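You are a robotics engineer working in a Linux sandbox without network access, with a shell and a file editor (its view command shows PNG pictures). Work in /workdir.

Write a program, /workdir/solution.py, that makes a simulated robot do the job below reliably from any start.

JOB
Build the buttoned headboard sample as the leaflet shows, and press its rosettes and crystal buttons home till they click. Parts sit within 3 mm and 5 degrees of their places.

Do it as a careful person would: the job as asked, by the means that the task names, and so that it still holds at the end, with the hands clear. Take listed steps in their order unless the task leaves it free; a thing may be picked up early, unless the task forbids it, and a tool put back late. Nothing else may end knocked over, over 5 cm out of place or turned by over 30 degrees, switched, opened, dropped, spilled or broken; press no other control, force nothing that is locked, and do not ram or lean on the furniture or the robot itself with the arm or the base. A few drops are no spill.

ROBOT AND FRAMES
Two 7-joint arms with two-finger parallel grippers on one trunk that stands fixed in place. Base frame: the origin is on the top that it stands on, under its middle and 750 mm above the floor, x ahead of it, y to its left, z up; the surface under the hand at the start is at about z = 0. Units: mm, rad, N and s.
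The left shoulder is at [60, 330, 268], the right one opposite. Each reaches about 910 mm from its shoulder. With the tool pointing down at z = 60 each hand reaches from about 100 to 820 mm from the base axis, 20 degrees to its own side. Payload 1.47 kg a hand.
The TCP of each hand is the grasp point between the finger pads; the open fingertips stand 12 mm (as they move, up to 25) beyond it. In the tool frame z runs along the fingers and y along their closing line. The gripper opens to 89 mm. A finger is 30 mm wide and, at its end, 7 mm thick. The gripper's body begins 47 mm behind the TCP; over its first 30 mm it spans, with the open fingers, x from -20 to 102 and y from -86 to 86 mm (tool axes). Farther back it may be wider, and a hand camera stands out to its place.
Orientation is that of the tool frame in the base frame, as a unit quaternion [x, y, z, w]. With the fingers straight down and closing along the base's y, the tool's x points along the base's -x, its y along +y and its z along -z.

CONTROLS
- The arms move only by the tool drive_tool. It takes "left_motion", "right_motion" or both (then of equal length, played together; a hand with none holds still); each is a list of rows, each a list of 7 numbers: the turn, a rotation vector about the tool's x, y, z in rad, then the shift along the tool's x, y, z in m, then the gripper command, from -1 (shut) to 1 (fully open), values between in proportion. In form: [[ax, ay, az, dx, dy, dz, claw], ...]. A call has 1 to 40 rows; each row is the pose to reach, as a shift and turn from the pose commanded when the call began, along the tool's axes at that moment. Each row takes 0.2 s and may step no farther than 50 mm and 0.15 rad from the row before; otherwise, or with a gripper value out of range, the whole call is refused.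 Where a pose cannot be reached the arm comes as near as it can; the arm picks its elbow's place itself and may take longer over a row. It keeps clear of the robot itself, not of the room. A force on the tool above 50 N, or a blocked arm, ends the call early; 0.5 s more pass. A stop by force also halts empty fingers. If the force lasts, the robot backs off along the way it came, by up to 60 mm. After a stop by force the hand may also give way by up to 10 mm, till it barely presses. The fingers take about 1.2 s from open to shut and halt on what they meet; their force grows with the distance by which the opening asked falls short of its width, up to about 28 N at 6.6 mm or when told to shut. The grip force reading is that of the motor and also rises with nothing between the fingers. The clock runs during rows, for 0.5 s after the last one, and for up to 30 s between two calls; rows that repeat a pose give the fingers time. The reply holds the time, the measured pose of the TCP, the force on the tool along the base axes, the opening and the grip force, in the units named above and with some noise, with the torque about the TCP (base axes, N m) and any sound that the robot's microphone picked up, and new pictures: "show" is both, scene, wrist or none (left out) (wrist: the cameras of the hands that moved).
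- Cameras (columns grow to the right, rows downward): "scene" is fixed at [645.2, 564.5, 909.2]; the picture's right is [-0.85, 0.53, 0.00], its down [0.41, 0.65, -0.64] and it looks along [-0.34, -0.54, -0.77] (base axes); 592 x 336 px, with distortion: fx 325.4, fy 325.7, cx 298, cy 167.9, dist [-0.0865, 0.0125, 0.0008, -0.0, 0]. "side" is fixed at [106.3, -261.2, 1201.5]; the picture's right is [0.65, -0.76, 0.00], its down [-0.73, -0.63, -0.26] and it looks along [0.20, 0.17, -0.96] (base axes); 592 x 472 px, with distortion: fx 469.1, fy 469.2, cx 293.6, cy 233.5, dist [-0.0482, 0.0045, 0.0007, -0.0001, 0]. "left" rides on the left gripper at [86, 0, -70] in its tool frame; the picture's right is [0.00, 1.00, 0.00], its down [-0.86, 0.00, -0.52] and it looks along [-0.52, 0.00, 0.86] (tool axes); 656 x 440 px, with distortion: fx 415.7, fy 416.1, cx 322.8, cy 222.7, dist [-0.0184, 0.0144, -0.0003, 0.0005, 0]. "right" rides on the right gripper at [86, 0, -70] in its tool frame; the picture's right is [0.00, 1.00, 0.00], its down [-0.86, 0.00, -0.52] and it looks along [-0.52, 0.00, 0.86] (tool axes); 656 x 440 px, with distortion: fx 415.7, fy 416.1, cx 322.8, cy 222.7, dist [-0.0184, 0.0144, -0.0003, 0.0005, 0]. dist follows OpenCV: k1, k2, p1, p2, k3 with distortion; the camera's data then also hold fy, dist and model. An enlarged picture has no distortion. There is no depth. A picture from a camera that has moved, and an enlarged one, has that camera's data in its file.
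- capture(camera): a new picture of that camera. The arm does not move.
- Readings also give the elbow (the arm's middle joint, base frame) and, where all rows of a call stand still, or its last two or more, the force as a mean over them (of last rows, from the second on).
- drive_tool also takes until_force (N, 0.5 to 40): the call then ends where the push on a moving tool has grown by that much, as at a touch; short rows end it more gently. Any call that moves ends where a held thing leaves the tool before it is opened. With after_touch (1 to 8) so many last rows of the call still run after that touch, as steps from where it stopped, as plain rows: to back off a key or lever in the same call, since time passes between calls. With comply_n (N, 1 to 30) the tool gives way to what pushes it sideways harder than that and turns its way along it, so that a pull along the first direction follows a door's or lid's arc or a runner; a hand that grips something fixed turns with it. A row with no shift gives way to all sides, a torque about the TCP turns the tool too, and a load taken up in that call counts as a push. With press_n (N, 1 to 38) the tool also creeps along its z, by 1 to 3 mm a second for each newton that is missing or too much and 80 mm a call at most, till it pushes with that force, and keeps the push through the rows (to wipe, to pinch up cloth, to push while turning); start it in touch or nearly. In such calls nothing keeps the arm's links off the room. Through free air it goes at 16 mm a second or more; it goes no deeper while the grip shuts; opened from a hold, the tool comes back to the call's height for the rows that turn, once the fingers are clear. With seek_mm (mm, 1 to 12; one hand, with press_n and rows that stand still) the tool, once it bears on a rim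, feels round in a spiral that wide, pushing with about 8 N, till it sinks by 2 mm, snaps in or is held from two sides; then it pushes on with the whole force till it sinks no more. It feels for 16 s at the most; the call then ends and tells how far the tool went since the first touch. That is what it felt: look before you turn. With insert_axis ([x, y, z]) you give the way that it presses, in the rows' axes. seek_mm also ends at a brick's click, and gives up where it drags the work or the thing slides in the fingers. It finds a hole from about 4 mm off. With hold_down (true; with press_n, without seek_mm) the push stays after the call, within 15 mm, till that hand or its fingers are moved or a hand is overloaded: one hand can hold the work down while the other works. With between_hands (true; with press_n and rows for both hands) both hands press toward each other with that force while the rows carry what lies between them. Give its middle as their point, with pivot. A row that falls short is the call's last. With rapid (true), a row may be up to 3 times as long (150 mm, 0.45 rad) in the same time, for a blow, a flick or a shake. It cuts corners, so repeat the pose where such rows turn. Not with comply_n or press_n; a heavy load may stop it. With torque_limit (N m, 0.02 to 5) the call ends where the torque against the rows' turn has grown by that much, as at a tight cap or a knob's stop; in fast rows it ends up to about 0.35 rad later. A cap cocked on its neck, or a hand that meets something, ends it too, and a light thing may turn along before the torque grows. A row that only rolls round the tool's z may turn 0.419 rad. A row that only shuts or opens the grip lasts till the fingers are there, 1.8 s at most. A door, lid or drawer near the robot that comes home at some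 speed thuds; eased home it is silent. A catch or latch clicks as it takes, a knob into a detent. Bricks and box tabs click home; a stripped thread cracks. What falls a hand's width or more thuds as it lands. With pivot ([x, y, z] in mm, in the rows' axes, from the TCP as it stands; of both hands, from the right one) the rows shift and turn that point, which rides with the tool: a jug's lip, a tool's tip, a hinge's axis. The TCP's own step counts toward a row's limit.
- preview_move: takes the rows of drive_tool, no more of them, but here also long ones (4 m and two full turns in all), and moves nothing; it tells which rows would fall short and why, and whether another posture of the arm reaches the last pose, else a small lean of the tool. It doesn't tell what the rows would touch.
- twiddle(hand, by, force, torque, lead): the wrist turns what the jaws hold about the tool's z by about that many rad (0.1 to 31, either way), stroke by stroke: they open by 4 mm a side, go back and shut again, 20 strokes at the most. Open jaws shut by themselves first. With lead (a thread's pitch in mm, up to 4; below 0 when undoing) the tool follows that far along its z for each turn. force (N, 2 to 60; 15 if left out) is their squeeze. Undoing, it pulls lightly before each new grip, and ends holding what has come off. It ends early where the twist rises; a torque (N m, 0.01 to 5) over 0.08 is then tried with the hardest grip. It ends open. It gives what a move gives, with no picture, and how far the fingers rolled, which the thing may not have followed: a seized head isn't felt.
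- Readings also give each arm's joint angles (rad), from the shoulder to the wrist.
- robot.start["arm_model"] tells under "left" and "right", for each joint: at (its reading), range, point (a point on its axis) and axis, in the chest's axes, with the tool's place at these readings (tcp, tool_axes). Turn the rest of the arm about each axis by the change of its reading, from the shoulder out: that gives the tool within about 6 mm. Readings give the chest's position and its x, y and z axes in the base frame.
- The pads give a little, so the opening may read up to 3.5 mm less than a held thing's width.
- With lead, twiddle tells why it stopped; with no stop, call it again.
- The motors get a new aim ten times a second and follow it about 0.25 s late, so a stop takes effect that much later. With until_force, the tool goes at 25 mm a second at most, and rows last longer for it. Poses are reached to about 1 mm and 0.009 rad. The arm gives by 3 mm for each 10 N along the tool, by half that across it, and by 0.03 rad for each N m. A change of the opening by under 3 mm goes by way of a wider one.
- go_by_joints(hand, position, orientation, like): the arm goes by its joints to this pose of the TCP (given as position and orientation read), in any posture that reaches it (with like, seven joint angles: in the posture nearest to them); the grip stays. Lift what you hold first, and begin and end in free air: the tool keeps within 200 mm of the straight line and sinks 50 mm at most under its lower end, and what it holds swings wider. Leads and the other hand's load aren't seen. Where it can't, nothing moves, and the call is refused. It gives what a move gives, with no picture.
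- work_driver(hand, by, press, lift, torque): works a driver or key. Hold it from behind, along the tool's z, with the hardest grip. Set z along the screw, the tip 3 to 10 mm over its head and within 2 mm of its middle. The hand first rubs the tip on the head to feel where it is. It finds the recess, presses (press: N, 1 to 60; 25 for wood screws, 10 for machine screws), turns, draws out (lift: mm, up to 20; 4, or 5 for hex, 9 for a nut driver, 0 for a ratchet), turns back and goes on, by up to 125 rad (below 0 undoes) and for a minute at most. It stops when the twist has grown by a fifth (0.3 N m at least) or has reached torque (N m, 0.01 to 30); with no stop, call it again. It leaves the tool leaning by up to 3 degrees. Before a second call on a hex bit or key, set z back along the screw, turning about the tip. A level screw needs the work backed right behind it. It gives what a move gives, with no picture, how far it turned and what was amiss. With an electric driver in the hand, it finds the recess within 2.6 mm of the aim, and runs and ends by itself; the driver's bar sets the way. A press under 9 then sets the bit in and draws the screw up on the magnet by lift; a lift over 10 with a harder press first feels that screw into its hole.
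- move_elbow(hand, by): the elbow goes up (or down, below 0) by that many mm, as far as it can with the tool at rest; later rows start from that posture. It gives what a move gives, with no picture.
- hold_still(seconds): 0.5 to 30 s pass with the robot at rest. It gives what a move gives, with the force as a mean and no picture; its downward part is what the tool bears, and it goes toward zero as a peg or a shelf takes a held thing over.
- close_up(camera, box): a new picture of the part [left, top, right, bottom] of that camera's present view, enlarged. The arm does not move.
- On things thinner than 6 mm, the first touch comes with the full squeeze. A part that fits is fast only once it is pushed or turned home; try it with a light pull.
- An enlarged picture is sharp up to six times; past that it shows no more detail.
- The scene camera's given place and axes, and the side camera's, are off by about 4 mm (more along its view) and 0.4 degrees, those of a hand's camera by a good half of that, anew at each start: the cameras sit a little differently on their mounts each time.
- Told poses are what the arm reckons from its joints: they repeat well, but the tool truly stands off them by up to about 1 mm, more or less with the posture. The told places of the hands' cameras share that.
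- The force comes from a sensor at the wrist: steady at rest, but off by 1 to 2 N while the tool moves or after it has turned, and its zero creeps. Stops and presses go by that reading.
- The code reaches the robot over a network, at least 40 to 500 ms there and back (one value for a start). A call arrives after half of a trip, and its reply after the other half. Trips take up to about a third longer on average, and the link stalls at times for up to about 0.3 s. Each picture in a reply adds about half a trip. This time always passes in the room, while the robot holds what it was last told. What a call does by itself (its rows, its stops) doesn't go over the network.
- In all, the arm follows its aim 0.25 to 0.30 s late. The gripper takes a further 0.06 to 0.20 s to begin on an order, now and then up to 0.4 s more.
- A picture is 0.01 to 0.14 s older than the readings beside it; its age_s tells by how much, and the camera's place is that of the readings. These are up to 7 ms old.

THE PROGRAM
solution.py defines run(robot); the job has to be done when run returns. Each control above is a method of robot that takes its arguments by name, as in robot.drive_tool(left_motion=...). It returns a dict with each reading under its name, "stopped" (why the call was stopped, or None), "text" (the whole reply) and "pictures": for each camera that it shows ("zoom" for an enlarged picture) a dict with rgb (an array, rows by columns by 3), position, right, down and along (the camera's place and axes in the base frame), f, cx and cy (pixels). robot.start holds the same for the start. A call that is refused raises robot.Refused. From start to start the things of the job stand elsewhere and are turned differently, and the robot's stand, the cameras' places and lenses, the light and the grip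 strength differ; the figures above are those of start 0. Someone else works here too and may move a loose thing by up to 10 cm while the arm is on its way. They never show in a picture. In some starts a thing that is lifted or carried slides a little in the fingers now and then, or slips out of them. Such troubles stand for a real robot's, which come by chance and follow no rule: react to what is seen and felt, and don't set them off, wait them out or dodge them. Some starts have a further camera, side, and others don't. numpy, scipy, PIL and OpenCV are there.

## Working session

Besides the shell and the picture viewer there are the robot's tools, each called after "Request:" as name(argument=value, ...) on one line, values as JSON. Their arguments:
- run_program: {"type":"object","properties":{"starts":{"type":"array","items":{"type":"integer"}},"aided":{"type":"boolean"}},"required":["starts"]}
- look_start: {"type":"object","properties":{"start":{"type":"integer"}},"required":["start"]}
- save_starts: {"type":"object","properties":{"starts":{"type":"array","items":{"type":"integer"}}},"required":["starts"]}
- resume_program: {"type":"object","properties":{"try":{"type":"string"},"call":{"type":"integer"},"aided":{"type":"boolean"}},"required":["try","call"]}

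Start 0 reads:
clock: 0.0
left_position: [379.3, 97.2, 340.1]
left_orientation: [-0.001, 1.0, 0.0, 0.0]
left_ft_force: [0.0, 0.0, 0.0]
left_ft_torque: [0.0, 0.0, 0.0]
left_opening: 88.8
left_finger_force: 0.1
left_joint angles: [0.75, -0.283, -0.101, 2.009, -0.028, 1.414, -2.484]
left_elbow: [40.1, 354.9, 563.9]
right_position: [373.6, -273.4, 349.2]
right_orientation: [0.0, 1.0, 0.0, 0.001]
right_ft_force: [0.0, 0.0, 0.0]
right_ft_torque: [0.0, 0.0, 0.0]
right_opening: 88.8
right_finger_force: 0.0
right_joint angles: [1.276, -0.808, -0.691, 2.159, -0.482, 1.651, -2.428]
right_elbow: [38.9, -516.0, 500.0]
chest position: [-0.1, 0.1, 268.1]
chest axes: [[1.0, 0.0004, 0.0], [-0.0004, 1.0, 0.0], [0.0, 0.0, 1.0]]
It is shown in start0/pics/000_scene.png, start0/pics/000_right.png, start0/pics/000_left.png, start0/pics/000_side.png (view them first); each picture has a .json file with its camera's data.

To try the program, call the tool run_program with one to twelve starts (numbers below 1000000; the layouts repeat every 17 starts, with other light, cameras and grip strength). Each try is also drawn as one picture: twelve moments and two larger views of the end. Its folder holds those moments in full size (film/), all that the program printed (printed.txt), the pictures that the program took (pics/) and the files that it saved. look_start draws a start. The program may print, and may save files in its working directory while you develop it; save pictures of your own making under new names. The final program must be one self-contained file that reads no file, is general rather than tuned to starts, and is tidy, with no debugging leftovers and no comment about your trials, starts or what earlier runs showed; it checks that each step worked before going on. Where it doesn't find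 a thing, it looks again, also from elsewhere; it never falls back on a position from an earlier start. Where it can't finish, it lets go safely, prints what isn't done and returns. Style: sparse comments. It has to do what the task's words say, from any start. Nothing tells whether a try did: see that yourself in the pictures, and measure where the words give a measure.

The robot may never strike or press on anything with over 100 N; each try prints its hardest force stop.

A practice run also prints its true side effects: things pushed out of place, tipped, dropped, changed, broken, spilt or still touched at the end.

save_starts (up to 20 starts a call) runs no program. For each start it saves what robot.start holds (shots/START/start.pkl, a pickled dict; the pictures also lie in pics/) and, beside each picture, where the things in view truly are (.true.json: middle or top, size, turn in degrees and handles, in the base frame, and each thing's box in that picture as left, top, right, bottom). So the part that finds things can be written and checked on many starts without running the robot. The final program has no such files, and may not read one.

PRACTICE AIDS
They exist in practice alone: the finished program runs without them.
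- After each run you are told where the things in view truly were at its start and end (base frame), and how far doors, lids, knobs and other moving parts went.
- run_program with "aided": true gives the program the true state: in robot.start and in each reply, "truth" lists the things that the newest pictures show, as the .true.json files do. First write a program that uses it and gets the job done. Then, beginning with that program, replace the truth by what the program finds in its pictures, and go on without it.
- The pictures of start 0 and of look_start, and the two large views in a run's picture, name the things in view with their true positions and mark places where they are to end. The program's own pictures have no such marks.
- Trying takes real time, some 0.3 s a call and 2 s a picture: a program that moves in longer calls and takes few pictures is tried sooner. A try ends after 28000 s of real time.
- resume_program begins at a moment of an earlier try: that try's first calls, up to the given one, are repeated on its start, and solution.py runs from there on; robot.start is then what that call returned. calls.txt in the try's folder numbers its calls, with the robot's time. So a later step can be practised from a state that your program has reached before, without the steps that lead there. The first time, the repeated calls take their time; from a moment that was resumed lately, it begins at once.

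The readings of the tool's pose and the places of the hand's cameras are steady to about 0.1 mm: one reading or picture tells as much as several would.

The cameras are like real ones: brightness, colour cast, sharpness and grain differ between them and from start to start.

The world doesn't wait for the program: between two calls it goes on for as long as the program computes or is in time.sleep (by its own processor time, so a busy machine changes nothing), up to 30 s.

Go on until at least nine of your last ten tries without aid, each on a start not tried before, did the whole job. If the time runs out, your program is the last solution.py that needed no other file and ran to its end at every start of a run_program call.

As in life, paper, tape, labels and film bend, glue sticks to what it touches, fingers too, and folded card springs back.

```bash
cd /workdir; ls -laR . | head -60; cat start0/pics/*.json; nproc; free -g; python3 -c "import numpy, scipy, cv2, PIL; print(numpy.__version__, scipy.__version__, cv2.__version__, PIL.__version__)"
```

```text
.:
total 16
drwxr-xr-x  4 agent agent 4096 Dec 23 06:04 .
drwxr-xr-x 22 root  root  4096 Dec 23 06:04 ..
drwxr-xr-x  2 agent agent 4096 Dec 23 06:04 pics
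drwxr-xr-x  3 agent agent 4096 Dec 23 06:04 start0

./pics:
total 8
drwxr-xr-x 2 agent agent 4096 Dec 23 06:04 .
drwxr-xr-x 4 agent agent 4096 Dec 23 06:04 ..

./start0:
total 12
drwxr-xr-x 3 agent agent 4096 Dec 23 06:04 .
drwxr-xr-x 4 agent agent 4096 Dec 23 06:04 ..
drwxr-xr-x 2 agent agent 4096 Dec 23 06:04 pics

./start0/pics:
total 1452
drwxr-xr-x 2 agent agent   4096 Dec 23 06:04 .
drwxr-xr-x 3 agent agent   4096 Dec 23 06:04 ..
-rw-r--r-- 1 agent agent    268 Jan  1  1970 000_left.json
-rw-r--r-- 1 agent agent 346829 Jan  1  1970 000_left.png
-rw-r--r-- 1 agent agent    272 Jan  1  1970 000_right.json
-rw-r--r-- 1 agent agent 365840 Jan  1  1970 000_right.png
-rw-r--r-- 1 agent agent    271 Jan  1  1970 000_scene.json
-rw-r--r-- 1 agent agent 330952 Jan  1  1970 000_scene.png
-rw-r--r-- 1 agent agent    275 Jan  1  1970 000_side.json
-rw-r--r-- 1 agent agent 410563 Jan  1  1970 000_side.png
{"position": [294.4, 96.9, 410.4], "right": [-0.0018, 1.0, -0.0], "down": [0.8563, 0.0015, 0.5164], "along": [0.5164, 0.0008, -0.8563], "f": 415.7, "cx": 322.8, "cy": 222.7, "fy": 416.1, "dist": [-0.0184, 0.0144, -0.0003, 0.0005, 0], "model": "radial", "age_s": 0.047}{"position": [287.5, -273.1, 419.3], "right": [-0.0003, 1.0, -0.0005], "down": [0.856, 0.0005, 0.5171], "along": [0.5171, -0.0003, -0.856], "f": 415.7, "cx": 322.8, "cy": 222.7, "fy": 416.1, "dist": [-0.0184, 0.0144, -0.0003, 0.0005, 0], "model": "radial", "age_s": 0.025}{"position": [645.2, 564.5, 909.2], "right": [-0.8472, 0.5312, 0.0], "down": [0.4076, 0.6501, -0.6413], "along": [-0.3407, -0.5433, -0.7673], "f": 325.4, "cx": 298.0, "cy": 167.9, "fy": 325.7, "dist": [-0.0865, 0.0125, 0.0008, -0.0, 0], "model": "radial", "age_s": 0.054}{"position": [106.3, -261.2, 1201.5], "right": [0.6508, -0.7593, 0.0], "down":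 [-0.7322, -0.6275, -0.2647], "along": [0.201, 0.1722, -0.9643], "f": 469.1, "cx": 293.6, "cy": 233.5, "fy": 469.2, "dist": [-0.0482, 0.0045, 0.0007, -0.0001, 0], "model": "radial", "age_s": 0.097}2
               total        used        free      shared  buff/cache   available
Mem:               3           0           3           0           0           3
Swap:              0           0           0
2.3.5 1.16.1 4.12.0 12.3.0
```

View /workdir/start0/pics/000_scene.png

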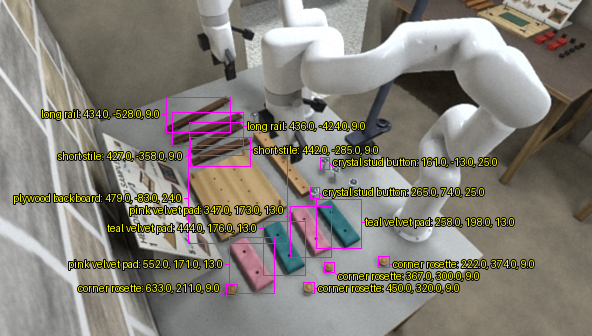

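View /workdir/start0/pics/000_right.png

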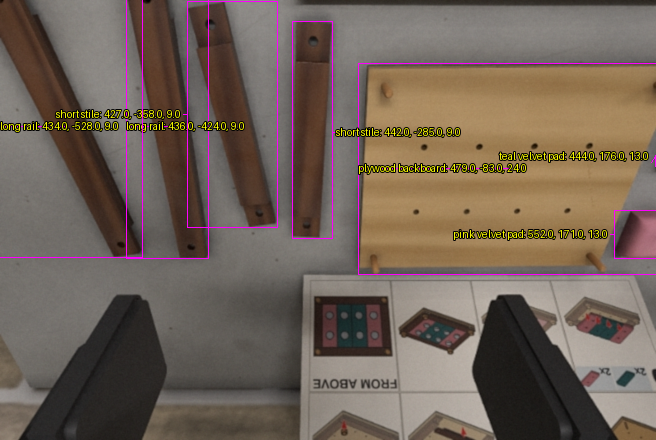

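View /workdir/start0/pics/000_left.png

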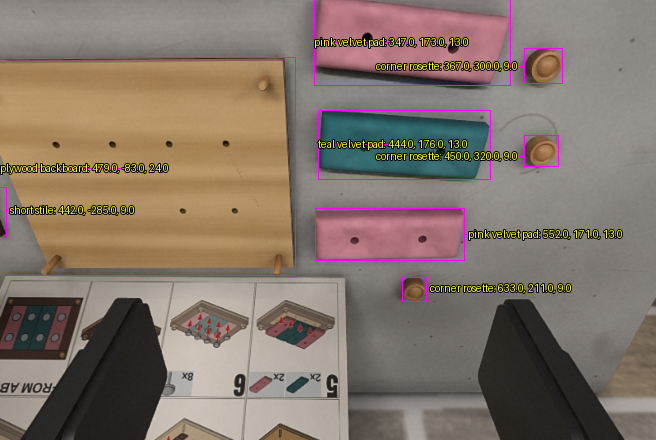

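View /workdir/start0/pics/000_side.png

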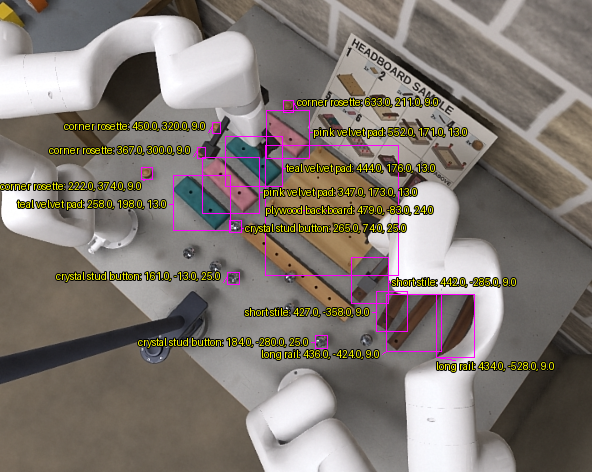

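Request:
save_starts(starts=[0,1,2,3,4,5,6,7,8,9,10,11,12,13,14,15,16])

```text
shots/0: start.pkl, pics/000_scene.true.json, pics/000_right.true.json, pics/000_left.true.json, pics/000_side.true.json
shots/1: start.pkl, pics/000_scene.true.json, pics/000_right.true.json, pics/000_left.true.json, pics/000_side.true.json
shots/2: start.pkl, pics/000_scene.true.json, pics/000_right.true.json, pics/000_left.true.json, pics/000_side.true.json
shots/3: start.pkl, pics/000_scene.true.json, pics/000_right.true.json, pics/000_left.true.json, pics/000_side.true.json
shots/4: start.pkl, pics/000_scene.true.json, pics/000_right.true.json, pics/000_left.true.json, pics/000_side.true.json
shots/5: start.pkl, pics/000_scene.true.json, pics/000_right.true.json, pics/000_left.true.json, pics/000_side.true.json
shots/6: start.pkl, pics/000_scene.true.json, pics/000_right.true.json, pics/000_left.true.json, pics/000_side.true.json
shots/7: start.pkl, pics/000_scene.true.json, pics/000_right.true.json, pics/000_left.true.json, pics/000_side.true.json
shots/8: start.pkl, pics/000_scene.true.json, pics/000_right.true.json, pics/000_left.true.json, pics/000_side.true.json
shots/9: start.pkl, pics/000_scene.true.json, pics/000_right.true.json, pics/000_left.true.json, pics/000_side.true.json
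shots/10: start.pkl, pics/000_scene.true.json, pics/000_right.true.json, pics/000_left.true.json, pics/000_side.true.json
shots/11: start.pkl, pics/000_scene.true.json, pics/000_right.true.json, pics/000_left.true.json, pics/000_side.true.json
shots/12: start.pkl, pics/000_scene.true.json, pics/000_right.true.json, pics/000_left.true.json, pics/000_side.true.json
shots/13: start.pkl, pics/000_scene.true.json, pics/000_right.true.json, pics/000_left.true.json, pics/000_side.true.json
shots/14: start.pkl, pics/000_scene.true.json, pics/000_right.true.json, pics/000_left.true.json, pics/000_side.true.json
shots/15: start.pkl, pics/000_scene.true.json, pics/000_right.true.json, pics/000_left.true.json, pics/000_side.true.json
shots/16: start.pkl, pics/000_scene.true.json, pics/000_right.true.json, pics/000_left.true.json, pics/000_side.true.json
```

```bash
cd /workdir; ls -R shots/0 shots/1; cat shots/0/pics/000_side.true.json; python3 -c "
import pickle
s=pickle.load(open('shots/0/start.pkl','rb'))
for k,v in s.items():
    if k=='pictures':
        for c,p in v.items(): print(c,{a:(b if a!='rgb' else b.shape) for a,b in p.items()})
    else: print(k,repr(v))
"
```

```text
shots/0:
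pics
start.pkl

shots/0/pics:
000_left.json
000_left.png
000_left.true.json
000_right.json
000_right.png
000_right.true.json
000_scene.json
000_scene.png
000_scene.true.json
000_side.json
000_side.png
000_side.true.json

shots/1:
pics
start.pkl

shots/1/pics:
000_left.json
000_left.png
000_left.true.json
000_right.json
000_right.png
000_right.true.json
000_scene.json
000_scene.png
000_scene.true.json
000_side.json
000_side.png
000_side.true.json
{"time_s": 0.0, "things": [{"name": "plywood backboard", "centre": [479.0, -83.0, 24.0], "size": [290.0, 230.0, 47.0], "yaw": -89.0, "tilt": 0, "foot_top_z": [0.0, 47.0], "box": [265, 145, 398, 275]}, {"name": "short stile", "centre": [442.0, -285.0, 9.0], "size": [230.0, 32.0, 18.0], "yaw": -3.0, "tilt": 0, "foot_top_z": [0.0, 18.0], "box": [351, 257, 388, 303]}, {"name": "long rail", "centre": [436.0, -424.0, 9.0], "size": [290.0, 32.0, 18.0], "yaw": -1.0, "tilt": 0, "foot_top_z": [0.0, 18.0], "box": [386, 294, 441, 351]}, {"name": "short stile", "centre": [427.0, -358.0, 9.0], "size": [230.0, 32.0, 18.0], "yaw": 9.0, "tilt": 0, "foot_top_z": [0.0, 18.0], "box": [376, 291, 407, 331]}, {"name": "long rail", "centre": [434.0, -528.0, 9.0], "size": [290.0, 32.0, 18.0], "yaw": -171.0, "tilt": 0, "foot_top_z": [0.0, 18.0], "box": [436, 294, 474, 357]}, {"name": "pink velvet pad", "centre": [347.0, 173.0, 13.0], "size": [56.0, 164.0, 25.0], "yaw": -5.0, "tilt": 0, "foot_top_z": [0.0, 25.0], "box": [202, 157, 259, 213]}, {"name": "teal velvet pad", "centre": [258.0, 198.0, 13.0], "size": [56.0, 164.0, 25.0], "yaw": -2.0, "tilt": 0, "foot_top_z": [0.0, 25.0], "box": [173, 175, 230, 230]}, {"name": "teal velvet pad", "centre": [444.0, 176.0, 13.0], "size": [56.0, 164.0, 25.0], "yaw": -4.0, "tilt": 0, "foot_top_z": [0.0, 25.0], "box": [225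, 136, 282, 186]}, {"name": "pink velvet pad", "centre": [552.0, 171.0, 13.0], "size": [56.0, 164.0, 25.0], "yaw": 2.0, "tilt": 0, "foot_top_z": [0.0, 25.0], "box": [266, 110, 309, 158]}, {"name": "corner rosette", "centre": [367.0, 300.0, 9.0], "size": [28.0, 28.0, 18.0], "yaw": -26.0, "tilt": 0, "foot_top_z": [0.0, 18.0], "box": [197, 147, 205, 158]}, {"name": "corner rosette", "centre": [633.0, 211.0, 9.0], "size": [28.0, 28.0, 18.0], "yaw": -122.0, "tilt": 0, "foot_top_z": [0.0, 18.0], "box": [283, 100, 293, 112]}, {"name": "corner rosette", "centre": [450.0, 320.0, 9.0], "size": [28.0, 28.0, 18.0], "yaw": 154.0, "tilt": 0, "foot_top_z": [0.0, 18.0], "box": [212, 122, 220, 133]}, {"name": "corner rosette", "centre": [222.0, 374.0, 9.0], "size": [28.0, 28.0, 18.0], "yaw": -35.0, "tilt": 0, "foot_top_z": [0.0, 18.0], "box": [141, 167, 152, 179]}, {"name": "crystal stud button", "centre": [265.0, 74.0, 25.0], "size": [30.0, 29.0, 49.0], "yaw": 54.0, "tilt": 0, "foot_top_z": [0.0, 49.0], "box": [229, 220, 241, 232]}, {"name": "crystal stud button", "centre": [161.0, -13.0, 25.0], "size": [30.0, 29.0, 49.0], "yaw": 102.0, "tilt": 0, "foot_top_z": [0.0, 49.0], "box": [227, 272, 239, 284]}, {"name": "crystal stud button", "centre": [184.0, -280.0, 25.0], "size": [30.0, 29.0, 49.0], "yaw": -139.0, "tilt": 0, "foot_top_z": [0.0, 49.0], "box": [315, 335, 327, 348]}]}stopped None
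text 'clock: 0.0\nleft_position: [379.3, 97.2, 340.1]\nleft_orientation: [-0.001, 1.0, 0.0, 0.0]\nleft_ft_force: [0.0, 0.0, 0.0]\nleft_ft_torque: [0.0, 0.0, 0.0]\nleft_opening: 88.8\nleft_finger_force: 0.1\nleft_joint angles: [0.75, -0.283, -0.101, 2.009, -0.028, 1.414, -2.484]\nleft_elbow: [40.1, 354.9, 563.9]\nright_position: [373.6, -273.4, 349.2]\nright_orientation: [0.0, 1.0, 0.0, 0.001]\nright_ft_force: [0.0, 0.0, 0.0]\nright_ft_torque: [0.0, 0.0, 0.0]\nright_opening: 88.8\nright_finger_force: 0.0\nright_joint angles: [1.276, -0.808, -0.691, 2.159, -0.482, 1.651, -2.428]\nright_elbow: [38.9, -516.0, 500.0]\nchest position: [-0.1, 0.1, 268.1]\nchest axes: [[1.0, 0.0004, 0.0], [-0.0004, 1.0, 0.0], [0.0, 0.0, 1.0]]'
clock 0.0
left_position [379.3, 97.2, 340.1]
left_orientation [-0.001, 1.0, 0.0, 0.0]
left_ft_force [0.0, 0.0, 0.0]
left_ft_torque [0.0, 0.0, 0.0]
left_opening 88.8
left_finger_force 0.1
left_joint angles [0.75, -0.283, -0.101, 2.009, -0.028, 1.414, -2.484]
left_elbow [40.1, 354.9, 563.9]
right_position [373.6, -273.4, 349.2]
right_orientation [0.0, 1.0, 0.0, 0.001]
right_ft_force [0.0, 0.0, 0.0]
right_ft_torque [0.0, 0.0, 0.0]
right_opening 88.8
right_finger_force 0.0
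right_joint angles [1.276, -0.808, -0.691, 2.159, -0.482, 1.651, -2.428]
right_elbow [38.9, -516.0, 500.0]
chest position [-0.1, 0.1, 268.1]
chest axes [[1.0, 0.0004, 0.0], [-0.0004, 1.0, 0.0], [0.0, 0.0, 1.0]]
scene {'position': array([645.2, 564.5, 909.2]), 'right': array([-0.8472,  0.5312,  0.    ]), 'down': array([ 0.4076,  0.6501, -0.6413]), 'along': array([-0.3407, -0.5433, -0.7673]), 'f': 325.4, 'cx': 298.0, 'cy': 167.9, 'fy': 325.7, 'dist': array([-0.0865,  0.0125,  0.0008, -0.    ,  0.    ]), 'model': 'radial', 'age_s': 0.054, 'rgb': (336, 592, 3)}
right {'position': array([ 287.5, -273.1,  419.3]), 'right': array([-3.e-04,  1.e+00, -5.e-04]), 'down': array([8.560e-01, 5.000e-04, 5.171e-01]), 'along': array([ 5.171e-01, -3.000e-04, -8.560e-01]), 'f': 415.7, 'cx': 322.8, 'cy': 222.7, 'fy': 416.1, 'dist': array([-0.0184,  0.0144, -0.0003,  0.0005,  0.    ]), 'model': 'radial', 'age_s': 0.025, 'rgb': (440, 656, 3)}
left {'position': array([294.4,  96.9, 410.4]), 'right': array([-0.0018,  1.    , -0.    ]), 'down': array([0.8563, 0.0015, 0.5164]), 'along': array([ 5.164e-01,  8.000e-04, -8.563e-01]), 'f': 415.7, 'cx': 322.8, 'cy': 222.7, 'fy': 416.1, 'dist': array([-0.0184,  0.0144, -0.0003,  0.0005,  0.    ]), 'model': 'radial', 'age_s': 0.047, 'rgb': (440, 656, 3)}
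side {'position': array([ 106.3, -261.2, 1201.5]), 'right': array([ 0.6508, -0.7593,  0.    ]), 'down': array([-0.7322, -0.6275, -0.2647]), 'along': array([ 0.201 ,  0.1722, -0.9643]), 'f': 469.1, 'cx': 293.6, 'cy': 233.5, 'fy': 469.2, 'dist': array([-0.0482,  0.0045,  0.0007, -0.0001,  0.    ]), 'model': 'radial', 'age_s': 0.097, 'rgb': (472, 592, 3)}
arm_model {'left': {'at': [0.74979, -0.28274, -0.10175, 2.00922, -0.02862, 1.41389, -2.48413], 'range': [[-3.05433, 3.05433], [-2.02458, 2.05949], [-3.05433, 3.05433], [-0.05236, 3.15905], [-3.05433, 3.05433], [-1.65806, 3.10669], [-3.05433, 3.05433]], 'point': [[60.0, 330.0, 0.0], [60.0, 330.0, 0.0], [0.2, 385.7, 281.4], [40.5, 355.4, 296.0], [319.4, 143.3, 319.0], [319.4, 143.3, 319.0], [379.6, 96.9, 222.0]], 'axis': [[0.0, 0.0, -1.0], [0.6815, 0.7318, 0.0], [0.2042, -0.1902, -0.9603], [0.6066, 0.7945, -0.0284], [-0.7824, 0.6029, 0.1563], [0.6104, 0.7921, -0.0001], [0.0001, 0.0, 1.0]], 'slides': [False, False, False, False, False, False, False], 'tcp': [379.6, 96.9, 72.2], 'tool_axes': [[-1.0, -0.0009, 0.0001], [-0.0009, 1.0, 0.0], [-0.0001, 0.0, -1.0]]}, 'right': {'at': [1.27618, -0.80879, -0.69185, 2.1581, -0.48258, 1.65178, -2.42688], 'range': [[-3.05433, 3.05433], [-2.02458, 2.05949], [-3.05433, 3.05433], [-0.05236, 3.15905], [-3.05433, 3.05433], [-1.65806, 3.10669], [-3.05433, 3.05433]], 'point': [[60.0, -330.0, 0.0], [60.0, -330.0, 0.0], [-1.6, -532.8, 202.3], [38.6, -515.9, 231.6], [315.8, -323.0, 327.8], [315.8, -323.0, 327.8], [373.4, -273.3, 230.9]], 'axis': [[0.0, 0.0, 1.0], [-0.9569, 0.2904, 0.0], [-0.2101, -0.6923, 0.6904], [-0.609, 0.6451, 0.4615], [0.7531, 0.6529, 0.0812], [-0.655, 0.7557, -0.0011], [0.001, -0.0006, -1.0]], 'slides': [False, False, False, False, False, False, False], 'tcp': [373.5, -273.4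, 81.1], 'tool_axes': [[-1.0, 0.0005, -0.001], [0.0005, 1.0, -0.0006], [0.001, -0.0006, -1.0]]}}
```

```bash
cd /workdir; mkdir -p dev; cat > dev/summ.py <<'E'
import json,glob,pickle,sys
def things(s):
    T={}
    for f in glob.glob(f'/workdir/shots/{s}/pics/*.true.json'):
        for t in json.load(open(f))['things']:
            T[(t['name'],tuple(t['centre']))]=t
    return [T[k] for k in sorted(T)]
if __name__=='__main__':
  for s in range(17):
    st=pickle.load(open(f'shots/{s}/start.pkl','rb'))
    print('==',s,list(st['pictures']),st['left_position'],st['right_position'],st['chest position'],st['pictures']['scene']['position'])
    last=None
    for t in things(s):
        if t['name']!=last: print('\n  ',t['name'],t['size'],end=': ')
        last=t['name']
        print([int(c) for c in t['centre']],int(t['yaw']),t['tilt'] or '',end='; ')
    print()
E
python3 dev/summ.py
```

```text
== 0 ['scene', 'right', 'left', 'side'] [379.3, 97.2, 340.1] [373.6, -273.4, 349.2] [-0.1, 0.1, 268.1] [645.2 564.5 909.2]

   corner rosette [28.0, 28.0, 18.0]: [222, 374, 9] -35 ; [367, 300, 9] -26 ; [450, 320, 9] 154 ; [633, 211, 9] -122 ; 
   crystal stud button [30.0, 29.0, 49.0]: [161, -13, 25] 102 ; [184, -280, 25] -139 ; [265, 74, 25] 54 ; 
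   long rail [290.0, 32.0, 18.0]: [434, -528, 9] -171 ; [436, -424, 9] -1 ; 
   pink velvet pad [56.0, 164.0, 25.0]: [347, 173, 13] -5 ; [552, 171, 13] 2 ; 
   plywood backboard [290.0, 230.0, 47.0]: [479, -83, 24] -89 ; 
   short stile [230.0, 32.0, 18.0]: [427, -358, 9] 9 ; [442, -285, 9] -3 ; 
   teal velvet pad [56.0, 164.0, 25.0]: [258, 198, 13] -2 ; [444, 176, 13] -4 ; 
== 1 ['scene', 'right', 'left', 'side'] [427.5, 177.6, 243.1] [432.3, -164.7, 247.7] [0.0, -0.2, 268.0] [ 459.9 1090.  1122.7]

   corner rosette [28.0, 28.0, 18.0]: [85, 229, 9] 130 ; [420, 387, 9] -39 ; [473, 280, 9] -25 ; [612, 467, 9] 131 ; 
   crystal stud button [30.0, 29.0, 49.0]: [145, 194, 25] 70 ; [185, 133, 25] -115 ; [264, 81, 25] -49 ; 
   long rail [290.0, 32.0, 18.0]: [334, -417, 9] -1 ; [510, -337, 9] 9 ; 
   pink velvet pad [56.0, 164.0, 25.0]: [350, 256, 13] -1 ; [562, 298, 13] -172 ; 
   plywood backboard [290.0, 230.0, 47.0]: [465, -7, 24] -84 ; 
   short stile [230.0, 32.0, 18.0]: [393, -246, 9] -1 ; [445, -195, 9] 0 ; 
   teal velvet pad [56.0, 164.0, 25.0]: [264, 335, 13] 4 ; [291, 509, 13] 62 ; 
== 2 ['scene', 'right', 'left', 'side'] [68.1, 730.4, 247.0] [459.8, 51.7, 271.8] [0.2, -0.2, 268.0] [ 462.8 1147.9  758.2]

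   corner rosette [28.0, 28.0, 18.0]: [249, 775, 9] 23 ; [277, 660, 9] -124 ; [533, 552, 9] -117 ; [601, 599, 9] -14 ; 
   crystal stud button [30.0, 29.0, 49.0]: [49, 551, 25] 25 ; [200, 430, 25] -52 ; [205, 231, 23] -19 24; 
   long rail [290.0, 32.0, 18.0]: [295, -123, 9] -1 ; [320, -71, 9] 0 ; 
   pink velvet pad [56.0, 164.0, 25.0]: [288, 519, 13] -77 ; [439, 504, 13] -180 ; 
   plywood backboard [290.0, 230.0, 47.0]: [373, 238, 24] -91 ; 
   short stile [230.0, 32.0, 18.0]: [345, 55, 9] 0 ; [404, -245, 9] -160 ; 
   teal velvet pad [56.0, 164.0, 25.0]: [49, 457, 13] -72 ; [461, 745, 13] -77 ; 
== 3 ['scene', 'right', 'left', 'side'] [210.1, 700.7, 289.4] [549.5, -330.3, 216.1] [0.1, -0.1, 268.1] [-159.9 -549.2 1316.6]

   corner rosette [28.0, 28.0, 18.0]: [223, 364, 9] 43 ; [244, 511, 9] -2 ; [482, 511, 9] 37 ; [483, 370, 9] 127 ; 
   crystal stud button [30.0, 29.0, 49.0]: [148, 176, 25] 40 ; [160, 393, 25] -52 ; [230, 196, 31] 90 ; 
   long rail [290.0, 32.0, 18.0]: [341, -215, 9] -176 ; [348, -336, 9] 13 ; 
   pink velvet pad [56.0, 164.0, 25.0]: [320, 400, 13] 1 ; [571, 518, 13] 170 ; 
   plywood backboard [290.0, 230.0, 47.0]: [390, 145, 24] -88 ; 
   short stile [230.0, 32.0, 18.0]: [399, -83, 9] 0 ; [404, -136, 9] 180 ; 
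   teal velvet pad [56.0, 164.0, 25.0]: [46, 472, 13] -177 ; [403, 422, 13] 5 ; 
== 4 ['scene', 'right', 'left', 'side'] [580.6, 287.5, 243.5] [363.5, -146.4, 340.0] [0.1, -0.0, 268.2] [ 204.2 -811.2  667.3]

   corner rosette [28.0, 28.0, 18.0]: [278, 272, 9] 20 ; [317, 529, 9] -75 ; [446, 456, 9] -20 ; [555, 424, 9] -35 ; 
   crystal stud button [30.0, 29.0, 49.0]: [172, -91, 25] -177 ; [215, -140, 25] 4 ; [288, 141, 31] 89 ; 
   long rail [290.0, 32.0, 18.0]: [431, -330, 9] -178 ; [452, -389, 9] 2 ; 
   pink velvet pad [56.0, 164.0, 25.0]: [364, 305, 13] -6 ; [656, 305, 13] 174 ; 
   plywood backboard [290.0, 230.0, 47.0]: [454, 7, 24] -95 ; 
   short stile [230.0, 32.0, 18.0]: [441, -196, 9] -6 ; [466, -263, 9] -2 ; 
   teal velvet pad [56.0, 164.0, 25.0]: [187, 209, 13] -12 ; [509, 263, 13] 175 ; 
== 5 ['scene', 'right', 'left', 'side'] [409.5, 216.3, 329.6] [353.9, -166.2, 336.3] [0.0, -0.1, 268.1] [ 458.5 1037.1 1162.6]

   corner rosette [28.0, 28.0, 18.0]: [111, 187, 9] 154 ; [196, 369, 9] 163 ; [221, 301, 9] -92 ; [549, 400, 9] -61 ; 
   crystal stud button [30.0, 29.0, 49.0]: [189, -21, 25] -35 ; [217, -87, 25] 150 ; [326, -295, 25] 92 ; 
   long rail [290.0, 32.0, 18.0]: [260, -481, 9] -9 ; [386, -393, 9] 1 ; 
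   pink velvet pad [56.0, 164.0, 25.0]: [367, 275, 13] 0 ; [660, 307, 13] -87 ; 
   plywood backboard [290.0, 230.0, 47.0]: [454, 3, 24] -92 ; 
   short stile [230.0, 32.0, 18.0]: [445, -195, 9] 0 ; [553, -311, 9] -169 ; 
   teal velvet pad [56.0, 164.0, 25.0]: [446, 316, 13] -179 ; [458, 511, 13] 126 ; 
== 6 ['scene', 'right', 'left', 'side'] [401.5, 230.3, 292.8] [447.9, -117.6, 283.4] [0.1, -0.0, 268.0] [  98.4 -874.4  729.1]

   corner rosette [28.0, 28.0, 18.0]: [238, 449, 9] -121 ; [549, 399, 9] 55 ; [598, 236, 9] 152 ; [605, 384, 9] -5 ; 
   crystal stud button [30.0, 29.0, 49.0]: [143, 189, 25] -10 ; [197, 201, 25] -24 ; [282, 137, 31] 86 8; 
   long rail [290.0, 32.0, 18.0]: [310, -324, 9] 175 ; [470, -418, 9] -14 ; 
   pink velvet pad [56.0, 164.0, 25.0]: [373, 259, 13] 4 ; [409, 451, 13] -104 ; 
   plywood backboard [290.0, 230.0, 47.0]: [468, 5, 24] -95 ; 
   short stile [230.0, 32.0, 18.0]: [445, -258, 9] 0 ; [445, -193, 9] -6 ; 
   teal velvet pad [56.0, 164.0, 25.0]: [283, 283, 13] -4 ; [472, 290, 13] 1 ; 
== 7 ['scene', 'right', 'left', 'side'] [68.2, 730.1, 311.6] [462.5, 10.5, 285.7] [0.1, 0.0, 267.9] [509.1 915.1 975.6]

   corner rosette [28.0, 28.0, 18.0]: [178, 411, 9] -39 ; [419, 679, 9] 134 ; [479, 807, 9] 57 ; [504, 720, 9] 173 ; 
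   crystal stud button [30.0, 29.0, 49.0]: [164, 224, 25] 72 ; [189, 155, 25] 145 ; [254, 400, 25] -79 ; 
   long rail [290.0, 32.0, 18.0]: [408, -83, 9] -1 ; [420, -134, 9] 0 ; 
   pink velvet pad [56.0, 164.0, 25.0]: [420, 548, 13] -8 ; [646, 624, 13] -46 ; 
   plywood backboard [290.0, 230.0, 47.0]: [450, 282, 24] -90 ; 
   short stile [230.0, 32.0, 18.0]: [456, 81, 9] 9 ; [480, 5, 9] -1 ; 
   teal velvet pad [56.0, 164.0, 25.0]: [242, 722, 13] 102 ; [283, 520, 13] 2 ; 
== 8 ['scene', 'right', 'left', 'side'] [389.7, 32.9, 284.9] [354.2, -298.3, 328.3] [0.1, 0.2, 268.0] [119.6 786.9 748.8]

   corner rosette [28.0, 28.0, 18.0]: [91, 161, 9] 94 ; [182, 194, 9] 110 ; [197, 369, 9] 58 ; [370, 374, 9] -106 ; 
   crystal stud button [30.0, 29.0, 49.0]: [163, -33, 25] -145 ; [172, -109, 25] 52 ; [577, 127, 25] -129 ; 
   long rail [290.0, 32.0, 18.0]: [407, -567, 9] 171 ; [612, -432, 9] -9 ; 
   pink velvet pad [56.0, 164.0, 25.0]: [354, 145, 13] -2 ; [731, 286, 13] 158 ; 
   plywood backboard [290.0, 230.0, 47.0]: [442, -106, 24] -91 ; 
   short stile [230.0, 32.0, 18.0]: [445, -358, 9] 0 ; [471, -297, 9] -5 ; 
   teal velvet pad [56.0, 164.0, 25.0]: [280, 175, 13] 0 ; [475, 177, 13] 3 ; 
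== 9 ['scene', 'right', 'left', 'side'] [365.1, 141.2, 325.9] [414.8, -205.8, 316.3] [0.1, -0.1, 268.1] [194.8 858.5 744.1]

   corner rosette [28.0, 28.0, 18.0]: [327, 447, 9] 118 ; [495, 411, 9] 73 ; [526, 184, 9] -31 ; [688, 418, 9] -23 ; 
   crystal stud button [30.0, 29.0, 49.0]: [221, -60, 25] 168 ; [222, 100, 25] 15 ; [311, 262, 25] -7 ; 
   long rail [290.0, 32.0, 18.0]: [418, -346, 9] -8 ; [477, -489, 9] -31 ; 
   pink velvet pad [56.0, 164.0, 25.0]: [379, 260, 13] -2 ; [598, 296, 13] 124 ; 
   plywood backboard [290.0, 230.0, 47.0]: [456, -2, 24] -86 ; 
   short stile [230.0, 32.0, 18.0]: [433, -204, 9] 2 ; [438, -263, 9] 1 ; 
   teal velvet pad [56.0, 164.0, 25.0]: [197, 321, 13] -27 ; [454, 275, 13] 0 ; 
== 10 ['scene', 'right', 'left', 'side'] [435.2, 157.4, 282.0] [426.4, -180.4, 246.9] [0.2, -0.1, 267.9] [ 720.9 1104.   969.1]

   corner rosette [28.0, 28.0, 18.0]: [339, 520, 9] 147 ; [389, 469, 9] -7 ; [465, 511, 9] -25 ; [649, 294, 9] -114 ; 
   crystal stud button [30.0, 29.0, 49.0]: [172, 254, 25] -56 ; [279, 55, 31] 90 ; [303, 118, 23] -173 24; 
   long rail [290.0, 32.0, 18.0]: [413, -444, 9] 171 ; [442, -317, 9] 3 ; 
   pink velvet pad [56.0, 164.0, 25.0]: [156, 39, 13] 13 ; [540, 283, 13] -2 ; 
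   plywood backboard [290.0, 230.0, 47.0]: [467, 9, 24] -85 ; 
   short stile [230.0, 32.0, 18.0]: [445, -258, 9] 0 ; [452, -201, 9] -4 ; 
   teal velvet pad [56.0, 164.0, 25.0]: [319, 297, 13] -132 ; [456, 273, 13] 6 ; 
== 11 ['scene', 'right', 'left', 'side'] [349.0, 394.7, 340.0] [389.8, 39.6, 307.7] [0.1, -0.0, 268.0] [-32.1 935.7 778.6]

   corner rosette [28.0, 28.0, 18.0]: [350, 456, 9] -2 ; [372, 643, 9] 97 ; [508, 637, 9] -65 ; [613, 619, 9] -24 ; 
   crystal stud button [30.0, 29.0, 49.0]: [153, 226, 25] 82 ; [202, 207, 25] 171 ; [330, 505, 25] 21 ; 
   long rail [290.0, 32.0, 18.0]: [339, -220, 9] 180 ; [500, -98, 9] 4 ; 
   pink velvet pad [56.0, 164.0, 25.0]: [198, 458, 13] 88 ; [648, 510, 13] -107 ; 
   plywood backboard [290.0, 230.0, 47.0]: [448, 198, 24] -92 ; 
   short stile [230.0, 32.0, 18.0]: [146, 4, 9] 66 ; [459, -20, 9] 6 ; 
   teal velvet pad [56.0, 164.0, 25.0]: [243, 644, 13] -35 ; [454, 475, 13] 0 ; 
== 12 ['scene', 'right', 'left', 'side'] [363.2, 146.0, 328.1] [364.2, -144.0, 331.4] [0.1, -0.1, 267.9] [671.5 768.3 731.2]

   corner rosette [28.0, 28.0, 18.0]: [178, 361, 9] 86 ; [560, 459, 9] 54 ; [660, 402, 9] -103 ; [739, 268, 9] 83 ; 
   crystal stud button [30.0, 29.0, 49.0]: [131, 206, 25] 159 ; [217, 42, 25] 20 ; [313, 100, 15] 8 90; 
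   long rail [290.0, 32.0, 18.0]: [414, -442, 9] -170 ; [415, -324, 9] -2 ; 
   pink velvet pad [56.0, 164.0, 25.0]: [365, 257, 13] 5 ; [541, 275, 13] 0 ; 
   plywood backboard [290.0, 230.0, 47.0]: [465, -6, 24] -85 ; 
   short stile [230.0, 32.0, 18.0]: [312, -262, 9] 2 ; [435, -194, 9] 1 ; 
   teal velvet pad [56.0, 164.0, 25.0]: [280, 275, 13] 0 ; [457, 248, 13] -3 ; 
== 13 ['scene', 'right', 'left', 'side'] [483.4, 297.2, 260.6] [446.3, -122.6, 286.9] [-0.0, 0.0, 268.0] [ 213.7 -689.2  833.2]

   corner rosette [28.0, 28.0, 18.0]: [190, 198, 9] -95 ; [261, 287, 9] 83 ; [342, 516, 9] -69 ; [581, 351, 9] -89 ; 
   crystal stud button [30.0, 29.0, 49.0]: [179, 43, 25] -175 ; [183, 111, 25] 53 ; [389, 344, 25] -71 ; 
   long rail [290.0, 32.0, 18.0]: [351, -389, 9] -5 ; [443, -329, 9] 0 ; 
   pink velvet pad [56.0, 164.0, 25.0]: [601, 291, 13] 91 ; [610, 499, 13] -139 ; 
   plywood backboard [290.0, 230.0, 47.0]: [449, 22, 24] -86 ; 
   short stile [230.0, 32.0, 18.0]: [464, -253, 9] -3 ; [467, -168, 9] 1 ; 
   teal velvet pad [56.0, 164.0, 25.0]: [255, 393, 13] -101 ; [470, 306, 13] -4 ; 
== 14 ['scene', 'right', 'left', 'side'] [365.9, 139.1, 317.9] [433.1, -162.8, 250.4] [-0.0, 0.0, 267.8] [136.  826.3 781.2]

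   corner rosette [28.0, 28.0, 18.0]: [322, 401, 9] 140 ; [412, 453, 9] 113 ; [469, 460, 9] 51 ; [645, 336, 9] 18 ; 
   crystal stud button [30.0, 29.0, 49.0]: [120, 118, 25] -102 ; [206, -35, 25] -30 ; [565, 239, 25] -177 ; 
   long rail [290.0, 32.0, 18.0]: [325, -473, 9] 173 ; [437, -330, 9] -4 ; 
   pink velvet pad [56.0, 164.0, 25.0]: [363, 274, 13] 0 ; [612, 447, 13] 108 ; 
   plywood backboard [290.0, 230.0, 47.0]: [449, -1, 24] -83 ; 
   short stile [230.0, 32.0, 18.0]: [432, -249, 9] 1 ; [445, -195, 9] 0 ; 
   teal velvet pad [56.0, 164.0, 25.0]: [282, 264, 13] 5 ; [459, 273, 13] 1 ; 
== 15 ['scene', 'right', 'left', 'side'] [366.5, 138.8, 331.6] [419.6, -195.0, 302.9] [-0.1, 0.2, 267.9] [355.1 762.7 857.1]

   corner rosette [28.0, 28.0, 18.0]: [52, 139, 9] 161 ; [187, 379, 9] -30 ; [547, 353, 9] 37 ; [624, 342, 9] 111 ; 
   crystal stud button [30.0, 29.0, 49.0]: [106, 125, 25] -89 ; [141, -253, 25] -14 ; [145, -181, 25] -126 ; 
   long rail [290.0, 32.0, 18.0]: [375, -440, 9] -2 ; [434, -549, 9] 157 ; 
   pink velvet pad [56.0, 164.0, 25.0]: [310, 207, 13] -5 ; [315, 427, 13] -96 ; 
   plywood backboard [290.0, 230.0, 47.0]: [402, -45, 24] -91 ; 
   short stile [230.0, 32.0, 18.0]: [384, -238, 9] 0 ; [521, -331, 9] 11 ; 
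   teal velvet pad [56.0, 164.0, 25.0]: [230, 225, 13] 0 ; [438, 222, 13] -1 ; 
== 16 ['scene', 'right', 'left', 'side'] [448.0, 278.5, 252.7] [485.5, -117.0, 279.8] [0.1, 0.0, 267.8] [ 352.  1275.5  992.8]

   corner rosette [28.0, 28.0, 18.0]: [282, 552, 9] -27 ; [409, 611, 9] -175 ; [415, 516, 9] 101 ; [519, 480, 9] 19 ; 
   crystal stud button [30.0, 29.0, 49.0]: [164, 8, 25] -90 ; [187, 150, 25] -117 ; [280, 190, 31] 90 ; 
   long rail [290.0, 32.0, 18.0]: [494, -221, 9] -5 ; [506, -377, 9] 29 ; 
   pink velvet pad [56.0, 164.0, 25.0]: [355, 359, 13] 6 ; [562, 337, 13] 4 ; 
   plywood backboard [290.0, 230.0, 47.0]: [443, 87, 24] -87 ; 
   short stile [230.0, 32.0, 18.0]: [445, -95, 9] 0 ; [467, -156, 9] -180 ; 
   teal velvet pad [56.0, 164.0, 25.0]: [218, 392, 13] 29 ; [437, 349, 13] 2 ; 
```

```bash
cd /workdir; python3 -c "
import pickle,cv2,numpy as np
ims=[]
for s in range(17):
    st=pickle.load(open(f'shots/{s}/start.pkl','rb'))
    im=st['pictures']['scene']['rgb'].copy()
    print(s,im.shape,[ (c,p['rgb'].shape,p['f']) for c,p in st['pictures'].items()])
    im=cv2.resize(im,(592,336))
    cv2.putText(im,str(s),(5,25),0,0.9,(255,255,0),2)
    ims.append(im)
ims.append(ims[0]*0)
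for k in range(2):
  g=np.vstack([np.hstack(ims[9*k+3*i:9*k+3*i+3]) for i in range(3)])
  cv2.imwrite(f'dev/scenes{k}.png',g[...,::-1])
"
```

```text
0 (336, 592, 3) [('scene', (336, 592, 3), 325.4), ('right', (440, 656, 3), 415.7), ('left', (440, 656, 3), 415.7), ('side', (472, 592, 3), 469.1)]
1 (336, 592, 3) [('scene', (336, 592, 3), 381.2), ('right', (440, 656, 3), 415.7), ('left', (440, 656, 3), 415.7), ('side', (472, 592, 3), 416.6)]
2 (336, 592, 3) [('scene', (336, 592, 3), 316.2), ('right', (440, 656, 3), 415.7), ('left', (440, 656, 3), 415.7), ('side', (472, 592, 3), 510.5)]
3 (336, 592, 3) [('scene', (336, 592, 3), 418.3), ('right', (440, 656, 3), 415.7), ('left', (440, 656, 3), 415.7), ('side', (472, 592, 3), 414.1)]
4 (336, 592, 3) [('scene', (336, 592, 3), 335.4), ('right', (440, 656, 3), 415.7), ('left', (440, 656, 3), 415.7), ('side', (472, 592, 3), 425.7)]
5 (336, 592, 3) [('scene', (336, 592, 3), 377.4), ('right', (440, 656, 3), 415.7), ('left', (440, 656, 3), 415.7), ('side', (472, 592, 3), 477.1)]
6 (336, 592, 3) [('scene', (336, 592, 3), 395.6), ('right', (440, 656, 3), 415.7), ('left', (440, 656, 3), 415.7), ('side', (472, 592, 3), 602.7)]
7 (336, 592, 3) [('scene', (336, 592, 3), 274.3), ('right', (440, 656, 3), 415.7), ('left', (440, 656, 3), 415.7), ('side', (472, 592, 3), 447.0)]
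8 (336, 592, 3) [('scene', (336, 592, 3), 373.3), ('right', (440, 656, 3), 415.7), ('left', (440, 656, 3), 415.7), ('side', (472, 592, 3), 602.7)]
9 (336, 592, 3) [('scene', (336, 592, 3), 382.9), ('right', (440, 656, 3), 415.7), ('left', (440, 656, 3), 415.7), ('side', (472, 592, 3), 602.7)]
10 (336, 592, 3) [('scene', (336, 592, 3), 405.2), ('right', (440, 656, 3), 415.7), ('left', (440, 656, 3), 415.7), ('side', (472, 592, 3), 381.7)]
11 (336, 592, 3) [('scene', (336, 592, 3), 289.9), ('right', (440, 656, 3), 415.7), ('left', (440, 656, 3), 415.7), ('side', (472, 592, 3), 514.0)]
12 (336, 592, 3) [('scene', (336, 592, 3), 297.0), ('right', (440, 656, 3), 415.7), ('left', (440, 656, 3), 415.7), ('side', (472, 592, 3), 558.2)]
13 (336, 592, 3) [('scene', (336, 592, 3), 298.5), ('right', (440, 656, 3), 415.7), ('left', (440, 656, 3), 415.7), ('side', (472, 592, 3), 486.8)]
14 (336, 592, 3) [('scene', (336, 592, 3), 418.3), ('right', (440, 656, 3), 415.7), ('left', (440, 656, 3), 415.7), ('side', (472, 592, 3), 602.7)]
15 (336, 592, 3) [('scene', (336, 592, 3), 353.2), ('right', (440, 656, 3), 415.7), ('left', (440, 656, 3), 415.7), ('side', (472, 592, 3), 531.4)]
16 (336, 592, 3) [('scene', (336, 592, 3), 418.0), ('right', (440, 656, 3), 415.7), ('left', (440, 656, 3), 415.7), ('side', (472, 592, 3), 450.0)]
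```

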